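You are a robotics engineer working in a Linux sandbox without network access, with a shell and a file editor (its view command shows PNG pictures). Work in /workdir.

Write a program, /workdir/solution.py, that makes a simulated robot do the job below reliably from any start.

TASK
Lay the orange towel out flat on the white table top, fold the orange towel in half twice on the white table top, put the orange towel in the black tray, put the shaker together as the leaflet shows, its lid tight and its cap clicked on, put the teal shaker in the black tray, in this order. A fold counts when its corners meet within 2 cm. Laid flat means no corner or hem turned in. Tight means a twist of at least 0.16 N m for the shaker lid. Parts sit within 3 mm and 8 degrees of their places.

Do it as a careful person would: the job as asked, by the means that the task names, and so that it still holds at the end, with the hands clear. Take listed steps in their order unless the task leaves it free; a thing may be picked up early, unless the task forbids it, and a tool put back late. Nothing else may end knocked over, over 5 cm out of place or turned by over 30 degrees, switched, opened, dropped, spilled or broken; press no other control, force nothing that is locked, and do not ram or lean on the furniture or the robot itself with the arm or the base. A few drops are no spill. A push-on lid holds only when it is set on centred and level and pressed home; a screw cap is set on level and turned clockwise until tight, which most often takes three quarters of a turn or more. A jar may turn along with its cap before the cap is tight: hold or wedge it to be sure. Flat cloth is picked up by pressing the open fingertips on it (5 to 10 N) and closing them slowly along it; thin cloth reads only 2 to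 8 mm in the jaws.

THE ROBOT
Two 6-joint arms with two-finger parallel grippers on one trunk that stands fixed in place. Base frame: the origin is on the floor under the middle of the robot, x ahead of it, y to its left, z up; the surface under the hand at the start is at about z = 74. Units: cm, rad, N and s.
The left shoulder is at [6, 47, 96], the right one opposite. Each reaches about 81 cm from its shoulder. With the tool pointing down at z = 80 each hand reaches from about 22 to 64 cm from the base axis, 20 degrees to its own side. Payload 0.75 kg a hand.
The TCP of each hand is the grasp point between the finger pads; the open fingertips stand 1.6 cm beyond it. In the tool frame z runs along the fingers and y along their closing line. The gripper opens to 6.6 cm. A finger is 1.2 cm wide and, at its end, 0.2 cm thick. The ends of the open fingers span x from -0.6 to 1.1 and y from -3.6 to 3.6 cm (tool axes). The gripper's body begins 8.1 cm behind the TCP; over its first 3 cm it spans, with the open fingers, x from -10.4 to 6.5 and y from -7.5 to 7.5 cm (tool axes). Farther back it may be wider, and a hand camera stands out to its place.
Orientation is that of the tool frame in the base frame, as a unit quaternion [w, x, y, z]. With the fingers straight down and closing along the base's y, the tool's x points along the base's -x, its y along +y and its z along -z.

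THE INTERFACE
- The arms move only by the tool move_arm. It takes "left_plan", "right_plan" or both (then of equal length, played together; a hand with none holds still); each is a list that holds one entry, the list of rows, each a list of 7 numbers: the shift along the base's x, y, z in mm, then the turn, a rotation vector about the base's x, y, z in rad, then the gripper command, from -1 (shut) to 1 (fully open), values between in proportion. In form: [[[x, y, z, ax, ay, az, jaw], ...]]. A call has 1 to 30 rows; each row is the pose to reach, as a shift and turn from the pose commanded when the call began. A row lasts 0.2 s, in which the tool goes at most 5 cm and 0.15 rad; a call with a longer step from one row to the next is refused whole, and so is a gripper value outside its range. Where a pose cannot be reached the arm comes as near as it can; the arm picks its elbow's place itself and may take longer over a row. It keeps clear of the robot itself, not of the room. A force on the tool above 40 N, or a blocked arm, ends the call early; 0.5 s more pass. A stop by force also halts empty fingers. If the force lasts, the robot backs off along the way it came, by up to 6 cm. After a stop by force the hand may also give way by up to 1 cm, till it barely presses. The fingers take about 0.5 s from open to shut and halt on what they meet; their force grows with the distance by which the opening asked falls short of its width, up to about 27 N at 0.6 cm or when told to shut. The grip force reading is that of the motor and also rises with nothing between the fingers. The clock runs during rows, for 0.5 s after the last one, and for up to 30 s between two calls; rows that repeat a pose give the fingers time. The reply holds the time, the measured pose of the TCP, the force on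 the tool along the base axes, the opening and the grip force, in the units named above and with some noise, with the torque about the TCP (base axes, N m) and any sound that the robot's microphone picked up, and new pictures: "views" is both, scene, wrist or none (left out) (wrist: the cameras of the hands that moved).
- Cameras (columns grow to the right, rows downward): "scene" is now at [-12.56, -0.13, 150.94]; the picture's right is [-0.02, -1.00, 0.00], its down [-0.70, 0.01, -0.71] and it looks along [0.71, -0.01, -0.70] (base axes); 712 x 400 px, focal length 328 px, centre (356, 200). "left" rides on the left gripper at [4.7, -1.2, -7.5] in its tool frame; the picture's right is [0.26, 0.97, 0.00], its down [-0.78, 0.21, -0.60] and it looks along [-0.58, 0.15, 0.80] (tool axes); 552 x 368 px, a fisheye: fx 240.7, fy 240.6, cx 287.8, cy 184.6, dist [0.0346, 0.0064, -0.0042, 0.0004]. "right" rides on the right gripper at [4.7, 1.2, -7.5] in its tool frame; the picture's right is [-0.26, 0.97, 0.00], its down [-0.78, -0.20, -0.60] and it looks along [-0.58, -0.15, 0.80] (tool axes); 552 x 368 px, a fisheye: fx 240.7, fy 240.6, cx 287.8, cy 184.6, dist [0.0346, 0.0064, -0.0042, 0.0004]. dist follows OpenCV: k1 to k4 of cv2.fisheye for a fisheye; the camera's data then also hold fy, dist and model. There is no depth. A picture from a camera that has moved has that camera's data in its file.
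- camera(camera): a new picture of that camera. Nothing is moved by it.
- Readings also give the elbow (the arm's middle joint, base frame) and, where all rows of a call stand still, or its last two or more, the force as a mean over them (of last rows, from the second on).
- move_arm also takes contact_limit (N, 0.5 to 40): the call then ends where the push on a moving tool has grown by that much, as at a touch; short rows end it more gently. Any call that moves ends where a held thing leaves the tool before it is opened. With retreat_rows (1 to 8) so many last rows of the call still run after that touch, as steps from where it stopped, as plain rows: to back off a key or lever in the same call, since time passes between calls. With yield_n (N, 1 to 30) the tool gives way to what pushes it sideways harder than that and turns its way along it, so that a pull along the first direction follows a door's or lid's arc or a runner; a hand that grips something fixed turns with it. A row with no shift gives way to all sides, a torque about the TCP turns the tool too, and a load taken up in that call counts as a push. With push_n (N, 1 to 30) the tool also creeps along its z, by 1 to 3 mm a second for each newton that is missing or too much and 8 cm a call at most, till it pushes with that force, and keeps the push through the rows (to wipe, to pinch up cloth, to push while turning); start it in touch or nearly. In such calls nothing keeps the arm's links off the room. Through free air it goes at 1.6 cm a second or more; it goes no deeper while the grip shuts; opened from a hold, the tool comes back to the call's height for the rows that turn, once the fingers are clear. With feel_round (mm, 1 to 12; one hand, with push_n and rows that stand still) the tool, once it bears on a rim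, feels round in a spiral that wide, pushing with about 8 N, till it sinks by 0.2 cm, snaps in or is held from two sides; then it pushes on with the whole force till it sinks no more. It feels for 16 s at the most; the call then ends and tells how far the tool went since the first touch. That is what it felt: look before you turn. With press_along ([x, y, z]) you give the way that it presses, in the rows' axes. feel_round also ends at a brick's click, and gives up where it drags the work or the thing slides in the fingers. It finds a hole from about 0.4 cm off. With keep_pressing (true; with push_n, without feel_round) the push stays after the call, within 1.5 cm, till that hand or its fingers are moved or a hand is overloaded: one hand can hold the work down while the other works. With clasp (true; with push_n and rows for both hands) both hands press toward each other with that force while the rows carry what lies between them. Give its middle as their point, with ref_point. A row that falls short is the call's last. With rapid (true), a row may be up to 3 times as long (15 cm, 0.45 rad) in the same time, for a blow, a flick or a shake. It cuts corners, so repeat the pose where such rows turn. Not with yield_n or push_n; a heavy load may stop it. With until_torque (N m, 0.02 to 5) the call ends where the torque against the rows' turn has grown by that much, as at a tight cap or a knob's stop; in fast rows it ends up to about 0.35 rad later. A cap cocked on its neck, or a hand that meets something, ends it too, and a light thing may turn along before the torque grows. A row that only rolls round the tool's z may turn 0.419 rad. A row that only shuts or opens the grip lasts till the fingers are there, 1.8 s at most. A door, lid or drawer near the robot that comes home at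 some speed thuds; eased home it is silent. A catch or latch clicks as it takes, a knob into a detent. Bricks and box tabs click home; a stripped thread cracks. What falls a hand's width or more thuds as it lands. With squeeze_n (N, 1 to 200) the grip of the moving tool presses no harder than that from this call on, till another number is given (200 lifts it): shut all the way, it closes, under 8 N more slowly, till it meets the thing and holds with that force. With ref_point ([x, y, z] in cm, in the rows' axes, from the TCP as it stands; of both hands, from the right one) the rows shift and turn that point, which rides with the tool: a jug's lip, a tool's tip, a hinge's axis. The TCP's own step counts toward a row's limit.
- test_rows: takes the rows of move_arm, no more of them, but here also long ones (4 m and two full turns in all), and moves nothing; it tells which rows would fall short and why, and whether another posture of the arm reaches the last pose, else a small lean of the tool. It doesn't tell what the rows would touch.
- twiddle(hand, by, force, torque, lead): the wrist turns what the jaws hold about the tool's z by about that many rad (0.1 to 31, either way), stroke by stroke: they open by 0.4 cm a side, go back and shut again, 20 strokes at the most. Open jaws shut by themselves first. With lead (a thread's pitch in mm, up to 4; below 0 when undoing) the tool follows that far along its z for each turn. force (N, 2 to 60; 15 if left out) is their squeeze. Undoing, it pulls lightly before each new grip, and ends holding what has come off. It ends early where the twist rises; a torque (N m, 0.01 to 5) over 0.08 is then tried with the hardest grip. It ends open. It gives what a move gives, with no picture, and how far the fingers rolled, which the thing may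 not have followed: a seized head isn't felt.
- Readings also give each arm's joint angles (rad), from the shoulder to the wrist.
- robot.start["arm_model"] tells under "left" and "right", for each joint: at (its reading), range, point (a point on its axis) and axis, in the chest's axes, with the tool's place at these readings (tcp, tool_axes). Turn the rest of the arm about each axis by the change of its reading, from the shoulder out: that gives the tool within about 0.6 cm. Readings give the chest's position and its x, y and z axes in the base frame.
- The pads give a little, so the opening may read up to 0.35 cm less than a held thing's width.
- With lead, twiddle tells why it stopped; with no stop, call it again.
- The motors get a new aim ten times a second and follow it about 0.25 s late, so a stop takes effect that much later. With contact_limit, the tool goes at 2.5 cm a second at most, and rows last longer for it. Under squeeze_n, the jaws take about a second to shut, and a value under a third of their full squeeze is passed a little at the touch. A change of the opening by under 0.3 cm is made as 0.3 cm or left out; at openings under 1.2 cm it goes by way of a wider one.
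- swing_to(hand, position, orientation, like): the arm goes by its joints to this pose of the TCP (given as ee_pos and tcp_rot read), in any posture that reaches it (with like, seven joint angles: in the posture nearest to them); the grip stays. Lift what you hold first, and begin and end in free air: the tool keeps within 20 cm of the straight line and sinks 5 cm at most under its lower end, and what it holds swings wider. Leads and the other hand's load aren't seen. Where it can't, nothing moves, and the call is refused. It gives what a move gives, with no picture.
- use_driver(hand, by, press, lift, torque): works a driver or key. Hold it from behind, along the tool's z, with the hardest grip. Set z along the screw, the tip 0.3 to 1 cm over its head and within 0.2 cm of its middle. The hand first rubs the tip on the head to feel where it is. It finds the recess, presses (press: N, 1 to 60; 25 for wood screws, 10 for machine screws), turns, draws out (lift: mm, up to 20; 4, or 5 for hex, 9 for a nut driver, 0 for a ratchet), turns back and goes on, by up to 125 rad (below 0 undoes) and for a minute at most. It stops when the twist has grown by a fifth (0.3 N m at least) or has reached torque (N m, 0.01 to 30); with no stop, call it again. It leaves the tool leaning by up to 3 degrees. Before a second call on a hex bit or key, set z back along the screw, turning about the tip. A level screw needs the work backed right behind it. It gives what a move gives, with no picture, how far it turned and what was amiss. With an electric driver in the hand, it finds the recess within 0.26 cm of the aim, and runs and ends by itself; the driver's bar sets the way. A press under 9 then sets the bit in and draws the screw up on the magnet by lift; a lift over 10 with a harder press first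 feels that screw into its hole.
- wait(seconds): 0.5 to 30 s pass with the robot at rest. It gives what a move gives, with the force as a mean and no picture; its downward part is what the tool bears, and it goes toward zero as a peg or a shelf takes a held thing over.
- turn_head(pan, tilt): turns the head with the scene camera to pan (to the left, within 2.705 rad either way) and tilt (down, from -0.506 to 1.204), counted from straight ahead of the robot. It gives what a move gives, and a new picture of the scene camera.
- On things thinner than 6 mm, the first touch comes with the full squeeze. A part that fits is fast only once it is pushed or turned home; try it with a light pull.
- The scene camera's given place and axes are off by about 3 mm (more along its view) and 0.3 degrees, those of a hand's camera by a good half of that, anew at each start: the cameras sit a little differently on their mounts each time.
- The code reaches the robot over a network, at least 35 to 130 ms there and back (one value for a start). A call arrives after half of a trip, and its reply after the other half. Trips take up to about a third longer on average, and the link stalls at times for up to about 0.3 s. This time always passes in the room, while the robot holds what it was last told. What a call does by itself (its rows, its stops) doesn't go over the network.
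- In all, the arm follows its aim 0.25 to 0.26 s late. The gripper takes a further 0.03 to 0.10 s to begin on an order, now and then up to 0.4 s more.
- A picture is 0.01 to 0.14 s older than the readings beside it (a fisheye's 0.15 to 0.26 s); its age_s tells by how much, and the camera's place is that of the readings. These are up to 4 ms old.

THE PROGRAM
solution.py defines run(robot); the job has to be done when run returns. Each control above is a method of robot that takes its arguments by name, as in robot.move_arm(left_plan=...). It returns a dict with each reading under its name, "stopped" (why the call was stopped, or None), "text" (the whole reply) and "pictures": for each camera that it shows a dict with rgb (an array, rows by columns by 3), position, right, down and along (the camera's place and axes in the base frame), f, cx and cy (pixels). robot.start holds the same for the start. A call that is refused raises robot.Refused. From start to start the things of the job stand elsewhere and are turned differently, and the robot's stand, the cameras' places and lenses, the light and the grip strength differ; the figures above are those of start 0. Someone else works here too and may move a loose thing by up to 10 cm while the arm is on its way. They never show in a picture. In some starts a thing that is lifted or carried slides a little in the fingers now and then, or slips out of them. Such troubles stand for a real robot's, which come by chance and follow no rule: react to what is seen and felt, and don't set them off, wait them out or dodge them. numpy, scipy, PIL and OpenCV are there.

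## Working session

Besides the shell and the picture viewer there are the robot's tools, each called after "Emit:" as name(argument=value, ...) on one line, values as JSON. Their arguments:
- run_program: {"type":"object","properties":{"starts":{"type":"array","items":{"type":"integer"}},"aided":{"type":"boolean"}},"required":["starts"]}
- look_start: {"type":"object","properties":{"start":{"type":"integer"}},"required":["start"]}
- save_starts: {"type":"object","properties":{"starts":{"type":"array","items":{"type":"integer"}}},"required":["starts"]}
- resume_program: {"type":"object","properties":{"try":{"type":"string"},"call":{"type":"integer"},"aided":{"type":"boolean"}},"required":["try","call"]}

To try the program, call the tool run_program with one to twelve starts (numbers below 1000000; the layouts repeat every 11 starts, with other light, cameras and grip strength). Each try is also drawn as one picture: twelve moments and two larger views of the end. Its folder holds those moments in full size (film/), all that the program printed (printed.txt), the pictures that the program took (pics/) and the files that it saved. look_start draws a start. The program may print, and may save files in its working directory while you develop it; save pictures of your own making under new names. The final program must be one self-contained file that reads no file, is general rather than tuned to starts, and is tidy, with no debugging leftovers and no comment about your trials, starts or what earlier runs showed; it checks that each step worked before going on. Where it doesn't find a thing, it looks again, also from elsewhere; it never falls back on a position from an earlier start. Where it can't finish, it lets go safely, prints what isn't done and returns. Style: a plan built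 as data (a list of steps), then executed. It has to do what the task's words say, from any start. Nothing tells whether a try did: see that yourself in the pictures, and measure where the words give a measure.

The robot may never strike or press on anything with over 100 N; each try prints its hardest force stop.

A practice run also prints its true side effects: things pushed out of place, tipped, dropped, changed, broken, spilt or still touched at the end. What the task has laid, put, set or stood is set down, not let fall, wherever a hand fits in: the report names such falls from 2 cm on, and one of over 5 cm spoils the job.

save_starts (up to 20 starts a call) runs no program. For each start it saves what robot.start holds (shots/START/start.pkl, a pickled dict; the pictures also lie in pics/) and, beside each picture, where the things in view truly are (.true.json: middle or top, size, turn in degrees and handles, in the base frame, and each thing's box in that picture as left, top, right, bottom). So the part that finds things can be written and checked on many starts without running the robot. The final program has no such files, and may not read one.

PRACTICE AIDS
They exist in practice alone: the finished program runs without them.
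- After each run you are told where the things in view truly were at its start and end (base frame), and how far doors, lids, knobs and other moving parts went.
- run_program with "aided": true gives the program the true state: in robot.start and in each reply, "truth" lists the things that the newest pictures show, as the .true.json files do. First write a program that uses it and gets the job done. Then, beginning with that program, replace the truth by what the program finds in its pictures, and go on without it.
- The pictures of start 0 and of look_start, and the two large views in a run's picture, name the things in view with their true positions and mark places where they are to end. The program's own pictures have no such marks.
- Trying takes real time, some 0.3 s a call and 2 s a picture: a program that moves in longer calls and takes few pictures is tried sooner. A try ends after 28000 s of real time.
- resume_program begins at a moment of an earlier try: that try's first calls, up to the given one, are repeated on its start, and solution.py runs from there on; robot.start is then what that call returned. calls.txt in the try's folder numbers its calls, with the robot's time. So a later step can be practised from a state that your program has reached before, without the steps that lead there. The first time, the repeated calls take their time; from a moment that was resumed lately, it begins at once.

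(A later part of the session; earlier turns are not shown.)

```bash
cd /workdir; cat dev/x14.py; cat tmp/q.py
```

```text
exec_closeup=None
def closeup(job,tag):
    rig=job.rig; t=rig.robot.truth['orange towel']; c=np.array(t['own_corners']); mid=np.array(t.get('centre',c.mean(0))[:2])
    groups=[(rig.left,c[c[:,1]>mid[1]]),(rig.right,c[c[:,1]<=mid[1]])] if tag=='f1' else [(rig.right,c)]
    for arm,g in groups:
        if not len(g): continue
        p=at(g.mean(0),TABLE); yaw=bearing(mid-p[:2])
        if tag=='f1': yaw=-45*arm.sign
        if abs(wrap(yaw-arm.outward(p)))>140: yaw=arm.outward(p)+140*np.sign(wrap(yaw-arm.outward(p)))
        job.bench.go(arm,*arm.touching(p-1.5*heading(yaw)+6.5*UP,yaw),opening=FULL_OPENING)
        keep(_look(rig,arm),'close_%s_%s'%(tag,arm.side),truth=t)
_tow=tow
def tow(job,routes,speed=8.0):
    _tow(job,routes,speed)
    if TRACE[0]: print('   tips',*[a.tips for a in routes],'lean',*[int(np.degrees(np.arccos(-a.R[2,2]))) for a in routes]); tw(job,'tow')
TRACE=[0]
def setvar(k):
    g=globals(); g['SLACK'][1]=(0.8,1.8)[k%2]; g['SIDE']=(6.6,4.6)[k//2%2]; g['MODE3']=('turn','across','hang')[k%3]; g['GOAL2']=24 if k%3==2 else 26.5
    pin=(2.4,3.0)[(k//4+k)%2]; EDGE_PINCHES[2]=(4.8,1.4+pin,pin,10.0,18.0)
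    if k%3==2: PLAN[5]=PLAN[5]._replace(do=lambda job:hang_towel(job)); PLAN[5].do.__name__='stow_towel'
    print('VARIANT',SLACK[1],SIDE,pin,MODE3)
def cached(robot,k):
    job,_=restore('048_start%d/ck_calibrate.pkl'%k); rig=job.rig; rig.robot=Spy(robot); rig.reply=robot.start
    for arm in rig.arms: arm.read(robot.start); arm.aim=arm.q+arm.sag(arm.q); arm.jaw=1.0
    job.bench.tray=job.bench.tray[:2]
    rig.follow({arm: [((25, 55 * arm.sign, 104), tool())] for arm in rig.arms}, speed=18, opening=FULL_OPENING)
    rig.call("turn_head", pan=0.0, tilt=0.8); job.bench.follow_tray(rig.scene())
    return job
def main(robot):
    import re; k=int(re.search(r'start(\d+)',os.getcwd()).group(1))
    job=cached(robot,k); setvar(k); steps(job,1,1); rig=job.rig; L=[logged(s) for s in PLAN]
    def go(i):
        ok=attempt(job,L[i].do,L[i].check)
        if not ok: attempt(job,L[i].tidy)
        return ok
    while rig.reply.get('time',0)<LIMIT:
        if not go(2): continue
        if go(3) is None: continue
        attempt(job,lambda j: closeup(j,'f1'))
        if gaps(job)[1]>3.5: continue
        for _ in range(3):
            r=go(4)
            if r is not None or gaps(job)[1]>3.5 or gaps(job)[2]<38: break
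        if r is None: continue
        attempt(job,lambda j: closeup(j,'f2'))
        if gaps(job)[5]>6.0: continue
        TRACE[0]=1
        for _ in range(3):
            r=go(5)
            if r is not None or gaps(job)[5]>6.0: break
        TRACE[0]=0
        if r is not None: attempt(job,lambda j: closeup(j,'f3')); break
    attempt(job,clear_hands)
LIMIT=640
# compact fold log: corners named A,B (left bottom/top), C,D (right top/bottom)
import sys,glob,re,numpy as np
np.set_printoptions(precision=1,suppress=True,linewidth=200)
def C(l): return np.array(eval(l[l.index('[['):l.index(']]')+2]))
for d in sorted(glob.glob('/workdir/runs/%s*'%sys.argv[1])):
    L=open(d+'/log.txt').read().split('\n'); o=None; stage=0; print('==',d[14:],end='')
    for l in L:
        if l.startswith('VARIANT'): print(' '+l,end='')
        if l.startswith('PINCH'):
            p=eval(l[6:]); stage=p[0][1]; print('\n  P',[x[1:] for x in p] if stage>1 else [x[-1] for x in p],end=' '); new=stage==1
        if l.startswith('     K'): w=re.findall(r'-?[\d.]+',l); print(l.split()[1]+'%.1f:%.1f'%(float(w[2]),float(w[3])),end=' ')
        if l.startswith('   tips'): tips=l[8:]
        if l.startswith('>> ') and '[[' in l:
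            c=C(l); tag=l.split()[1]
            if tag=='pinch_up' and stage==1:
                g=np.argsort(-c[:,1]); o=sorted(g[:2],key=lambda k:c[k,0])+sorted(g[2:],key=lambda k:-c[k,0]); continue
            if o is None or tag=='spread': continue
            A,B,Cc,D=c[o]; f=lambda n,p,q:'%s(%.1f %.1f z%.1f)'%(n,*(p-q)[:2],p[2]-74)
            s=f('B',B,A)+' '+f('C-D',Cc,D) if stage==1 or stage==2 and tag=='pinch_up' else 'A%s '%(A-[0,0,74])+' '.join(f(n,p,A) for n,p in zip('BCD',(B,Cc,D)))
            print('\n     %-9s'%tag[:9],l.split()[2],s,tips if tag in('tow','before_open') else '',end=' ')
        if l.startswith('   box'): print('sides',l[l.rindex('['):-2],end=' ')
        if l.startswith(('trouble','CHECK','Trace')) or 'STOPPED' in l: print('<%s>'%l.strip()[:70],end=' ')
    print()
```

```bash
cd /workdir && cat src/a_core.py src/b_rig.py
```

```text
"""Spread, fold and stow a towel, then build a shaker and stow it, with two arms.

Units are cm, N and degrees (joints: rad) in the robot's base frame. The job is the
list PLAN at the end of this file; run() executes it step by step.
"""
import collections
import functools
import itertools

import cv2
import numpy as np
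from scipy import ndimage
from scipy.optimize import least_squares
from scipy.spatial.transform import Rotation

UP = np.array([0.0, 0.0, 1.0])
FINGERS_DOWN = np.diag([-1.0, 1.0, -1.0])
TIP = 1.6                 # the fingertips stand this far beyond the TCP
PAD = 0.25                # the middle of the pads lies this far along the tool's x
TIPS = np.array([PAD, 0.0, TIP])
FULL_OPENING = 6.6


class Trouble(Exception):
    """A step cannot be finished."""


# ---------------------------------------------------------------- geometry

def unit(v):
    v = np.asarray(v, float)
    return v / np.maximum(np.linalg.norm(v, axis=-1, keepdims=True), 1e-12)


def norm(v):
    return float(np.linalg.norm(v))


def expm(rotvec):
    return cv2.Rodrigues(np.asarray(rotvec, float))[0]


def logm(R):
    return cv2.Rodrigues(np.asarray(R, float))[0].ravel()


def turn(axis, degrees):
    return expm(unit(axis) * np.radians(degrees))


def heading(degrees):
    return np.array([np.cos(np.radians(degrees)), np.sin(np.radians(degrees)), 0.0])


def bearing(v):
    return float(np.degrees(np.arctan2(v[1], v[0])))


def wrap(degrees, period=360.0):
    return (degrees + period / 2) % period - period / 2


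def at(point, z):
    return np.array([point[0], point[1], z], float)


def tool(yaw=0.0, lean=0.0, toward=None):
    """Fingers down, hand camera looking along `yaw`, fingertips leant toward a bearing."""
    side = heading((yaw if toward is None else toward) - 90)
    return turn(side, lean) @ turn(UP, yaw) @ FINGERS_DOWN


# ---------------------------------------------------------------- cameras

class View:
    """A picture together with the pose and the lens of its camera."""

    def __init__(self, picture, position=None, axes=None, hand=None):
        self.picture, self.hand, self.labels = picture, hand, None
        self.rgb = np.ascontiguousarray(picture["rgb"], np.uint8)
        self.p = np.array(picture["position"], float) if position is None else position
        self.R = camera_axes(picture) if axes is None else axes
        self.focal = np.array([picture["f"], picture.get("fy", picture["f"])], float)
        self.centre = np.array([picture["cx"], picture["cy"]], float) - 0.5
        self.fisheye = picture.get("model") == "fisheye"
        self.dist = np.array(picture["dist"], float) if self.fisheye else None

    def _bend(self, angle):
        return angle * np.polyval(np.r_[self.dist[::-1], 1.0], angle ** 2)

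    def project(self, points):
        q = (np.asarray(points, float) - self.p) @ self.R
        if not self.fisheye:
            return q[..., :2] / np.maximum(q[..., 2:], 1e-6) * self.focal + self.centre
        r = np.maximum(np.hypot(q[..., 0], q[..., 1]), 1e-9)
        scale = self._bend(np.minimum(np.arctan2(r, q[..., 2]), 1.7)) / r
        return q[..., :2] * scale[..., None] * self.focal + self.centre

    def own_rays(self, pixels):
        xy = (np.asarray(pixels, float) - self.centre) / self.focal
        if not self.fisheye:
            return unit(np.concatenate([xy, np.ones_like(xy[..., :1])], -1))
        r = np.maximum(np.linalg.norm(xy, axis=-1, keepdims=True), 1e-9)
        angles = np.linspace(0, 1.6, 400)
        angle = np.interp(r, self._bend(angles), angles)
        return np.concatenate([xy / r * np.sin(angle), np.cos(angle)], -1)

    def rays(self, pixels):
        return self.own_rays(pixels) @ self.R.T

    def on_level(self, pixels, z):
        """Where the rays through these pixels meet the level plane at height z."""
        d = self.rays(pixels)
        return self.p + d * ((z - self.p[2]) / np.minimum(d[..., 2:], -1e-3))

    def sample(self, image, pixels):
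        grid = np.asarray(pixels, np.float32).reshape(-1, pixels.shape[-2], 2)
        out = cv2.remap(image, grid, None, cv2.INTER_LINEAR, borderMode=cv2.BORDER_CONSTANT)
        return out.reshape(pixels.shape[:-1] + image.shape[2:])


def camera_axes(picture):
    axes = np.array([picture["right"], picture["down"], picture["along"]], float).T
    return Rotation.from_matrix(axes).as_matrix()


# ---------------------------------------------------------------- arms

class Kinematics:
    """The arm as its motors read it."""

    def __init__(self, model, chest):
        self.used = [i for i, a in enumerate(model["axis"]) if norm(a) > 0.5]
        self.zero = np.array(model["at"])[self.used]
        self.points = np.array(model["point"])[self.used] + chest
        self.axes = unit(np.array(model["axis"])[self.used])
        self.tcp = np.array(model["tcp"]) + chest
        self.R = Rotation.from_matrix(np.array(model["tool_axes"]).T).as_matrix()
        self.low, self.high = (np.array(model["range"])[self.used] + [0.02, -0.02]).T
        self.low[2] = 0.48        # the elbow stays short of stretched
        self.shoulder = self.points[1]

    def forward(self, q):
        R, t, axes, points = np.eye(3), np.zeros(3), [], []
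        for axis, point, angle in zip(self.axes, self.points, q - self.zero):
            axes.append(R @ axis)
            points.append(R @ point + t)
            Q = expm(axis * angle)
            t, R = t + R @ (point - Q @ point), R @ Q
        p, axes = R @ self.tcp + t, np.array(axes)
        return p, R @ self.R, np.vstack([np.cross(axes, p - np.array(points)).T, axes.T])

    def inverse(self, p, R, q, offsets):
        """Joint angles near q that give this pose, or None."""
        for _ in range(50):
            p1, R1, J = self.forward(q + offsets)
            miss = np.r_[p - p1, 20 * logm(R @ R1.T)]
            if norm(miss) < 0.005:
                return q
            J[3:] *= 20
            step = J.T @ np.linalg.solve(J @ J.T + 0.5 * np.eye(6), miss)
            before, q = q, np.clip(q + step * min(1, 0.3 / max(abs(step).max(), 1e-9)), self.low, self.high)
            if norm(q - before) < 0.001 * min(norm(miss), 1):
                break
        return q if norm(miss) < 0.1 else None

    def levers(self, q):
        """How far the hand's weight hangs out from each joint, in m."""
        _, R, J = self.forward(q)
        return (J[:3] + np.cross(J[3:].T, -12 * R[:, 2] - 2 * R[:, 0]).T)[2] / 100


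class Arm:
    """One arm: its readings, its calibration and the friction in its joints."""

    BAND = np.array([4.0, 12.0, 8.5, 2.0, 2.4, 4.5]) * 1e-3    # dead band of each joint
    SAG = np.array([0.0, 42.0, 35.0, 0.0, 0.0, 0.0]) * 1e-3    # droop per metre of lever
    WEIGHT = 18.0                                              # the load that this droop stands for

    def __init__(self, side, start):
        self.side = side
        self.sign = 1.0 if side == "left" else -1.0
        self.kin = Kinematics(start["arm_model"][side], np.array(start["chest position"]))
        self.offsets, self.shift = np.zeros(6), np.zeros(3)
        self.read(start)
        self.aim = self.q + self.sag(self.q)
        self.jaw = 1.0
        picture = start["pictures"][side]
        p, R = self.pose()
        self.camera_p, self.camera_R = R.T @ (picture["position"] - p), R.T @ camera_axes(picture)

    def read(self, reply):
        self.q = np.array(reply[self.side + "_joint angles"])[self.kin.used]
        self.opening = reply[self.side + "_opening"]

    def sag(self, q):
        return self.SAG * self.kin.levers(q)

    def pose(self, q=None):
        p, R, _ = self.kin.forward((self.q if q is None else q) + self.offsets)
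        return p + self.shift, R

    @property
    def p(self):
        return self.pose()[0]

    @property
    def R(self):
        return self.pose()[1]

    def solve(self, p, R, q=None):
        if q is None:
            away = p - self.kin.shoulder
            q = np.array([-self.sign * np.arctan2(away[1], away[0]), 0.3, 1.3, 0.0, 1.3, 0.0])
            R0 = self.kin.forward(q)[1]
            q[5] = self.kin.forward(q)[2][3:, 5] @ logm(R @ R0.T)
        return self.kin.inverse(p - self.shift, R, q, self.offsets)

    def outward(self, p):
        return bearing(p[:2] - self.kin.shoulder[:2])

    def reaches(self, p, R, spare=1.0):
        """Whether the arm gets there with this much to spare, clear of the trunk and without a straight wrist."""
        p = np.asarray(p, float)
        beyond = spare * unit(p - self.kin.shoulder)
        q = self.solve(p + beyond, R)
        if q is None or q[4] < 0.22:
            return False
        read_p, read_R, _ = self.kin.forward(q)
        wrist = read_p - beyond - 8.4 * read_R[:, 2]
        return wrist[0] > 25.2 or wrist[2] > 93.5

    def reaching(self, point, R):
        """The pose that has the fingertips at this point: these axes, or leant less or outward as the reach asks."""
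        lean, axis = np.degrees(np.arccos(np.clip(-R[2, 2], -1, 1))), np.cross(UP, R[:, 2])
        upright, outward = turn(axis, lean) @ R, heading(self.outward(point) - 90)
        for leant in itertools.chain((turn(axis, less) @ R for less in np.arange(0, lean, 3)),
                                     (turn(outward, more) @ upright for more in range(0, 91, 3))):
            if self.reaches(point - leant @ TIPS, leant):
                return point - leant @ TIPS, leant
        raise Trouble(f"the {self.side} hand cannot reach {np.round(point)}")

    def touching(self, point, yaw=None, lean=0.0, toward=0.0):
        """The pose that has the fingertips at this point, leant toward a bearing as far as the reach allows."""
        return self.reaching(point, tool(self.outward(point) if yaw is None else yaw, lean, toward))

    @property
    def tips(self):
        return self.p + self.R @ TIPS

    @property
    def holding(self):
        return self.jaw < -0.9 and self.opening > 0.1

    def bearing_down(self, force):
        """The joint command that makes the tool press straight down from where it is."""
        return self.q + self.sag(self.q) - self.SAG * self.kin.forward(self.q)[2][2] / 100 * force / self.WEIGHT

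    def view(self, picture, q=None):
        p, R = self.pose(q)
        opening = self.opening if q is None else FULL_OPENING
        return View(picture, p + R @ self.camera_p, R @ self.camera_R, (p, R, opening))

    def route(self, poses):
        """From here through these poses: in straight lines, or by the joints where the arm cannot follow those."""
        route, q = [self.pose()], self.q
        for p, R in poses:
            p, end = np.asarray(p, float), q
            for pose in glide([route[-1], (p, R)], 12):
                end = None if end is None else self.solve(*pose, end)
            if end is None:
                end = next((way for way in (self.solve(p, R), self.solve(p, R, q)) if way is not None), None)
                if end is None:
                    raise Trouble(f"the {self.side} hand cannot reach {np.round(p)}")
                route += [self.pose(q + share * (end - q)) for share in np.arange(1, 10) / 10]
            route.append((p, R))
            q = end
        return route

    def aims(self, path):
        """Joint commands that make the tool follow the path in spite of droop and friction."""
        q, rest = self.q, self.q
        slack = np.clip((self.aim - q - self.sag(q)) / self.BAND, -1, 1)
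        aims = []
        for p, R, _ in path:
            q = self.solve(p, R, q)
            if q is None:
                raise Trouble(f"the {self.side} hand cannot reach {np.round(p)}")
            moves = abs(q - rest) > 0.0008
            slack, rest = np.where(moves, np.sign(q - rest), slack), np.where(moves, q, rest)
            aims.append(rest + self.sag(rest) + self.BAND * slack)
        return aims

    def rows(self, aims, jaws):
        p0, R0, _ = self.kin.forward(self.aim)
        poses = [self.kin.forward(aim) for aim in aims]
        return [[float(v) for v in np.r_[10 * (p - p0), logm(R @ R0.T), jaw]]
                for (p, R, _), jaw in zip(poses, jaws)]

    def loosen(self):
        """In free air the command lies within the dead band of the reading."""
        rest = self.q + self.sag(self.q)
        self.aim = rest + np.clip(self.aim - rest, -self.BAND, self.BAND)


def jaw_for(opening):
    return float(np.clip(2 * opening / FULL_OPENING - 1, -1, 1))


def rows_needed(poses, speed):
    length = sum(norm(b[0] - a[0]) for a, b in zip(poses, poses[1:]))
    angle = sum(norm(logm(b[1] @ a[1].T)) for a, b in zip(poses, poses[1:]))
    return int(np.ceil(1.25 * max(length / (0.2 * speed), angle / 0.1, 0.7)))


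def glide(poses, count):
    """`count` poses along the polyline through these, easing in and out."""
    spans = [max(norm(b[0] - a[0]), 25 * norm(logm(b[1] @ a[1].T)), 1e-6)
             for a, b in zip(poses, poses[1:])]
    marks = np.r_[0, np.cumsum(spans)] / sum(spans)
    t = (np.arange(count) + 0.5) / count
    pace = np.minimum(1, np.minimum(t, 1 - t) / 0.18 + 0.05)
    out = []
    for s in np.cumsum(pace) / pace.sum():
        k = min(np.searchsorted(marks, s) - 1, len(spans) - 1)
        u = (s - marks[k]) / (marks[k + 1] - marks[k])
        (p0, R0), (p1, R1) = poses[k], poses[k + 1]
        out.append((p0 + u * (p1 - p0), expm(u * logm(R1 @ R0.T)) @ R0))
    return out


class Rig:
    """The robot, moved in calibrated coordinates."""

    def __init__(self, robot):
        self.robot = robot
        self.left, self.right = Arm("left", robot.start), Arm("right", robot.start)
        self.arms = (self.left, self.right)
        self.scene_shift, self.scene_turn = np.zeros(3), np.eye(3)
        self.reply = robot.start
        self.heard = ""

    def other(self, arm):
        return self.right if arm is self.left else self.left

    def call(self, name, **arguments):
        try:
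            self.reply = getattr(self.robot, name)(**arguments)
        except self.robot.Refused as refusal:
            raise Trouble(f"{name} was refused: {refusal}")
        for arm in self.arms:
            arm.read(self.reply)
        self.heard += str(self.reply.get("heard") or "")
        return self.reply

    def send(self, commands, free=True, **options):
        """Play joint commands, {arm: (aims, jaws)}; tell whether all rows ran."""
        count = max(len(aims) for aims, _ in commands.values())
        for first in range(0, count, 30):
            steps = range(first, min(first + 30, count))
            parts = {arm: ([aims[min(k, len(aims) - 1)] for k in steps],
                           [jaws[min(k, len(jaws) - 1)] for k in steps])
                     for arm, (aims, jaws) in commands.items()}
            plans = {arm.side + "_plan": [arm.rows(*part)] for arm, part in parts.items()}
            reply = self.call("move_arm", **plans, **options)
            stopped = reply["stopped"] or "robot's body" in reply["text"]
            for arm, (aims, jaws) in parts.items():
                arm.aim = arm.q + arm.sag(arm.q) if stopped else aims[-1]
                arm.jaw = jaws[-1]
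            if stopped:
                return False
        for arm in commands:
            if free:
                arm.loosen()
        return True

    def follow(self, routes, speed=12.0, opening=None, hold=1, free=True, **options):
        """Move the hands together, each through its list of (position, axes)."""
        routes = {arm: arm.route(poses) for arm, poses in routes.items()}
        count = max(rows_needed(poses, speed) for poses in routes.values())
        for _ in range(4):
            commands = {}
            for arm, poses in routes.items():
                jaw = arm.jaw if opening is None else jaw_for(opening)
                path = [(p, R, jaw) for p, R in glide(poses, count)]
                path += path[-1:] * hold
                commands[arm] = (arm.aims(path), [jaw] * len(path))
            if all(self.steps_fit(arm, aims) for arm, (aims, _) in commands.items()):
                break
            count = int(count * 1.4) + 1
        return self.send(commands, free, **options)

    @staticmethod
    def steps_fit(arm, aims):
        poses = [arm.kin.forward(aim) for aim in [arm.aim] + aims]
        return all(norm(b[0] - a[0]) < 4.8 and norm(logm(b[1] @ a[1].T)) < 0.145
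                   for a, b in zip(poses, poses[1:]))

    def move(self, arm, p=None, R=None, **options):
        pose = (arm.p if p is None else p, arm.R if R is None else R)
        return self.follow({arm: [pose]}, **options)

    def settle(self, arm, p, R, within=0.08, **options):
        """Move there and correct until the readings agree."""
        for _ in range(4):
            if not self.move(arm, p, R, **options):
                return False
            if norm(arm.p - p) < within and norm(logm(arm.R @ R.T)) < 0.012:
                break
        return True

    def creep(self, arm, p, R):
        """A short, exact step: each joint keeps the lead that it needed on the step before."""
        goal = arm.solve(p, R, arm.q)
        if goal is None:
            raise Trouble(f"the {arm.side} hand cannot reach {np.round(p)}")
        lack, lead = goal - arm.q, arm.aim - arm.q - arm.sag(arm.q)
        way = np.sign(lack) * (abs(lack) > 0.0007)
        lead = np.where(way == 0, 0.7 * lead, way * np.clip(way * lead, 0.7 * arm.BAND, 1.4 * arm.BAND))
        return self.steer(arm, goal + arm.sag(goal) + lead, 2 + int(2 * norm(p - arm.p)))

    def sink(self, arm, p, R, lag=0.45):
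        """Creep straight down to a pose; tell whether nothing held the hand up."""
        for z in np.linspace(arm.p[2], p[2], 2 + int(abs(arm.p[2] - p[2]) / 0.7))[1:]:
            if not self.creep(arm, at(p, z), R) or arm.p[2] > z + lag:
                return False
        if norm(arm.p - p) > 0.15:
            self.creep(arm, p, R)
        return norm(arm.p - p) < 0.35

    def swing(self, arm, p, R):
        """Go there by the joints, which may take the wrist through its straight position."""
        q = arm.solve(p, R)
        if q is None:
            raise Trouble(f"the {arm.side} hand cannot reach {np.round(p)}")
        aim, like = q + arm.sag(q), np.zeros(7)
        like[arm.kin.used] = aim
        p, R, _ = arm.kin.forward(aim)
        self.call("swing_to", hand=arm.side, position=p.tolist(), like=like.tolist(),
                  orientation=np.roll(Rotation.from_matrix(R).as_quat(), 1).tolist())
        arm.aim = aim
        arm.loosen()

    def steer(self, arm, aim, rows, **options):
        """Change the joint command evenly, over so many rows."""
        aims = list(np.linspace(arm.aim, aim, rows + 1)[1:]) + [aim]
        return self.send({arm: (aims, [arm.jaw] * len(aims))}, free=False, **options)

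    def grip(self, arms, opening, rows=1, **options):
        """Change only the opening, over so many rows."""
        commands = {}
        for arm in arms:
            jaws = np.linspace(arm.jaw, jaw_for(opening), rows + 1)[1:]
            commands[arm] = ([arm.aim] * (rows + 2), list(jaws))
        return self.send(commands, free=False, **options)

    def picture(self, camera):
        return self.robot.camera(camera=camera)["pictures"][camera]

    def look(self, arm):
        return arm.view(self.picture(arm.side))

    def scene(self, picture=None):
        picture = picture or self.picture("scene")
        return View(picture, picture["position"] + self.scene_shift,
                    self.scene_turn @ camera_axes(picture))


# ---------------------------------------------------------------- calibration

TABLE = 74.0              # the calibrated frame is tied to the table top by touch


def features(view):
    grey = cv2.cvtColor(view.rgb, cv2.COLOR_RGB2GRAY)
    dark = (grey < 0.3 * np.percentile(grey, 90)).astype(np.uint8)
    robot_body = cv2.morphologyEx(dark, cv2.MORPH_OPEN, np.ones((21 if view.fisheye else 13,) * 2))
    sift = cv2.SIFT_create(contrastThreshold=0.015)
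    points, codes = sift.detectAndCompute(grey, 1 - cv2.dilate(robot_body, np.ones((9, 9))))
    if len(points) < 2:
        return np.zeros((0, 3)), np.zeros((0, 128))
    pixels = np.array([point.pt for point in points]) - 0.25
    return view.own_rays(pixels), np.sqrt(codes / codes.sum(1, keepdims=True))


def match_views(views):
    """Pairs of rays, in camera axes, that two pictures have to the same spot."""
    found = [features(view) for view in views]
    pairs = []
    for i, j in itertools.combinations(range(len(views)), 2):
        (rays_i, codes_i), (rays_j, codes_j) = found[i], found[j]
        if min(len(rays_i), len(rays_j)) < 2:
            continue
        a, b = rays_i @ views[i].R.T, rays_j @ views[j].R.T
        spots = views[i].p + a * (TABLE + 3 - views[i].p[2]) / np.minimum(a[:, 2:], -0.05)
        near = unit(spots - views[j].p) @ b.T > np.cos(np.radians(22))
        likeness = np.where(near, codes_i @ codes_j.T, 0)
        best = likeness.argmax(1)
        second, first = np.sqrt(np.maximum(2 - 2 * np.sort(likeness, 1)[:, -2:], 0)).T
        mutual = likeness.argmax(0)[best] == np.arange(len(a))
        for k in np.nonzero(mutual & (first < 0.75 * second) & (first < 0.49))[0]:
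            pairs.append((i, j, rays_i[k], rays_j[best[k]]))
    return [np.array(column) for column in zip(*pairs)]


def fingertips(arm, pictures):
    """The sharp corners of the open fingers: (place in the tool frame, pixel)."""
    light = np.max([p["rgb"].mean(2) / np.percentile(p["rgb"], 90) for p in pictures], 0).astype(np.float32)
    view = View(pictures[0], arm.camera_p, arm.camera_R)
    steps = np.arange(-13, 13, 0.2)
    for side in (-1, 1):
        corner = np.array([0.83, side * 3.35, TIP])
        guess = view.project(corner)
        way = unit(guess - view.project(corner + [-0.6, side * 0.15, -0.8]))
        grid = guess + np.stack(np.meshgrid(steps, steps), -1)
        patch = view.sample(light, grid)
        dark = grid[patch < np.percentile(patch, [3, 80]).mean()]
        yield corner, dark[dark @ way > (dark @ way).max() - 0.5].mean(0)


class Calibration:
    """Joint offsets and camera mounts, from what the cameras see in common and from touches."""

    HAND = np.r_[np.radians([1.5, 1, 1, 3, 3, 3]), [0.3] * 3, np.radians([0.2] * 3), [0.12] * 3]
    SPREAD = np.r_[HAND, HAND, np.radians([0.3] * 3), [0.3] * 3]

    def __init__(self, rig, shots, scene_picture):
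        self.rig, self.shots, self.scene_picture = rig, shots, scene_picture
        self.mounts = [(arm.camera_p, arm.camera_R) for arm in rig.arms]
        self.touches = []
        self.tips = []
        for arm in rig.arms:
            own = [picture for owner, _, picture in shots if owner is arm]
            self.tips += [(arm, own[0], corner, pixel) for corner, pixel in fingertips(arm, own)]
        self.x = np.zeros(len(self.SPREAD))
        self.pairs = match_views(self.views())
        if not self.pairs:
            raise Trouble("the cameras see nothing in common")

    def views(self):
        return [arm.view(picture, q) for arm, q, picture in self.shots] + [self.rig.scene(self.scene_picture)]

    def adopt(self, x):
        x = x * self.SPREAD
        for arm, (p, R), own in zip(self.rig.arms, self.mounts, x[:30].reshape(2, 15)):
            arm.offsets, arm.shift = own[:6], own[6:9]
            arm.camera_R, arm.camera_p = expm(own[9:12]) @ R, p + own[12:]
        self.rig.scene_turn, self.rig.scene_shift = expm(x[30:33]), x[33:]

    def misses(self, x):
        """By how many pixels each pair of rays fails to meet."""
        self.adopt(x)
        views = self.views()
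        places, axes = np.array([v.p for v in views]), np.array([v.R for v in views])
        i, j, a, b = self.pairs
        a, b = np.einsum("nij,nj->ni", axes[i], a), np.einsum("nij,nj->ni", axes[j], b)
        base = unit(places[j] - places[i])
        na, nb = np.cross(base, a), np.cross(base, b)
        return 240 * (na * b).sum(1) / np.sqrt((na ** 2).sum(1) + (nb ** 2).sum(1) + 1e-9)

    def fit(self, scales):
        def residuals(x):
            seen = self.misses(x) * weights
            felt = [(lowest_tip(*arm.pose(q), 0.0) - TABLE) / 0.03 for arm, q in self.touches]
            tips = [View(picture, arm.camera_p, arm.camera_R).project(corner) - pixel
                    for arm, picture, corner, pixel in self.tips]
            return np.r_[seen, felt, np.ravel(tips) / 0.6, x]

        for scale in scales:
            weights = 1 / (1 + (self.misses(self.x) / scale) ** 2) / max(scale, 1.5)
            self.x = least_squares(residuals, self.x, max_nfev=3).x
        good = abs(self.misses(self.x)) < 1.2
        owners = np.array([arm.side for arm, _, _ in self.shots] + ["scene"])
        return {side: int((good & ((owners[self.pairs[0]] == side) | (owners[self.pairs[1]] == side))).sum())
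                for side in ("left", "right", "scene")}


def lowest_tip(p, R, opening):
    """The height of the lowest corner of the fingertips."""
    return p[2] + TIP * R[2, 2] + min(0.83 * R[2, 0], -0.3 * R[2, 0]) - (opening / 2 + 0.2) * abs(R[2, 1])
```

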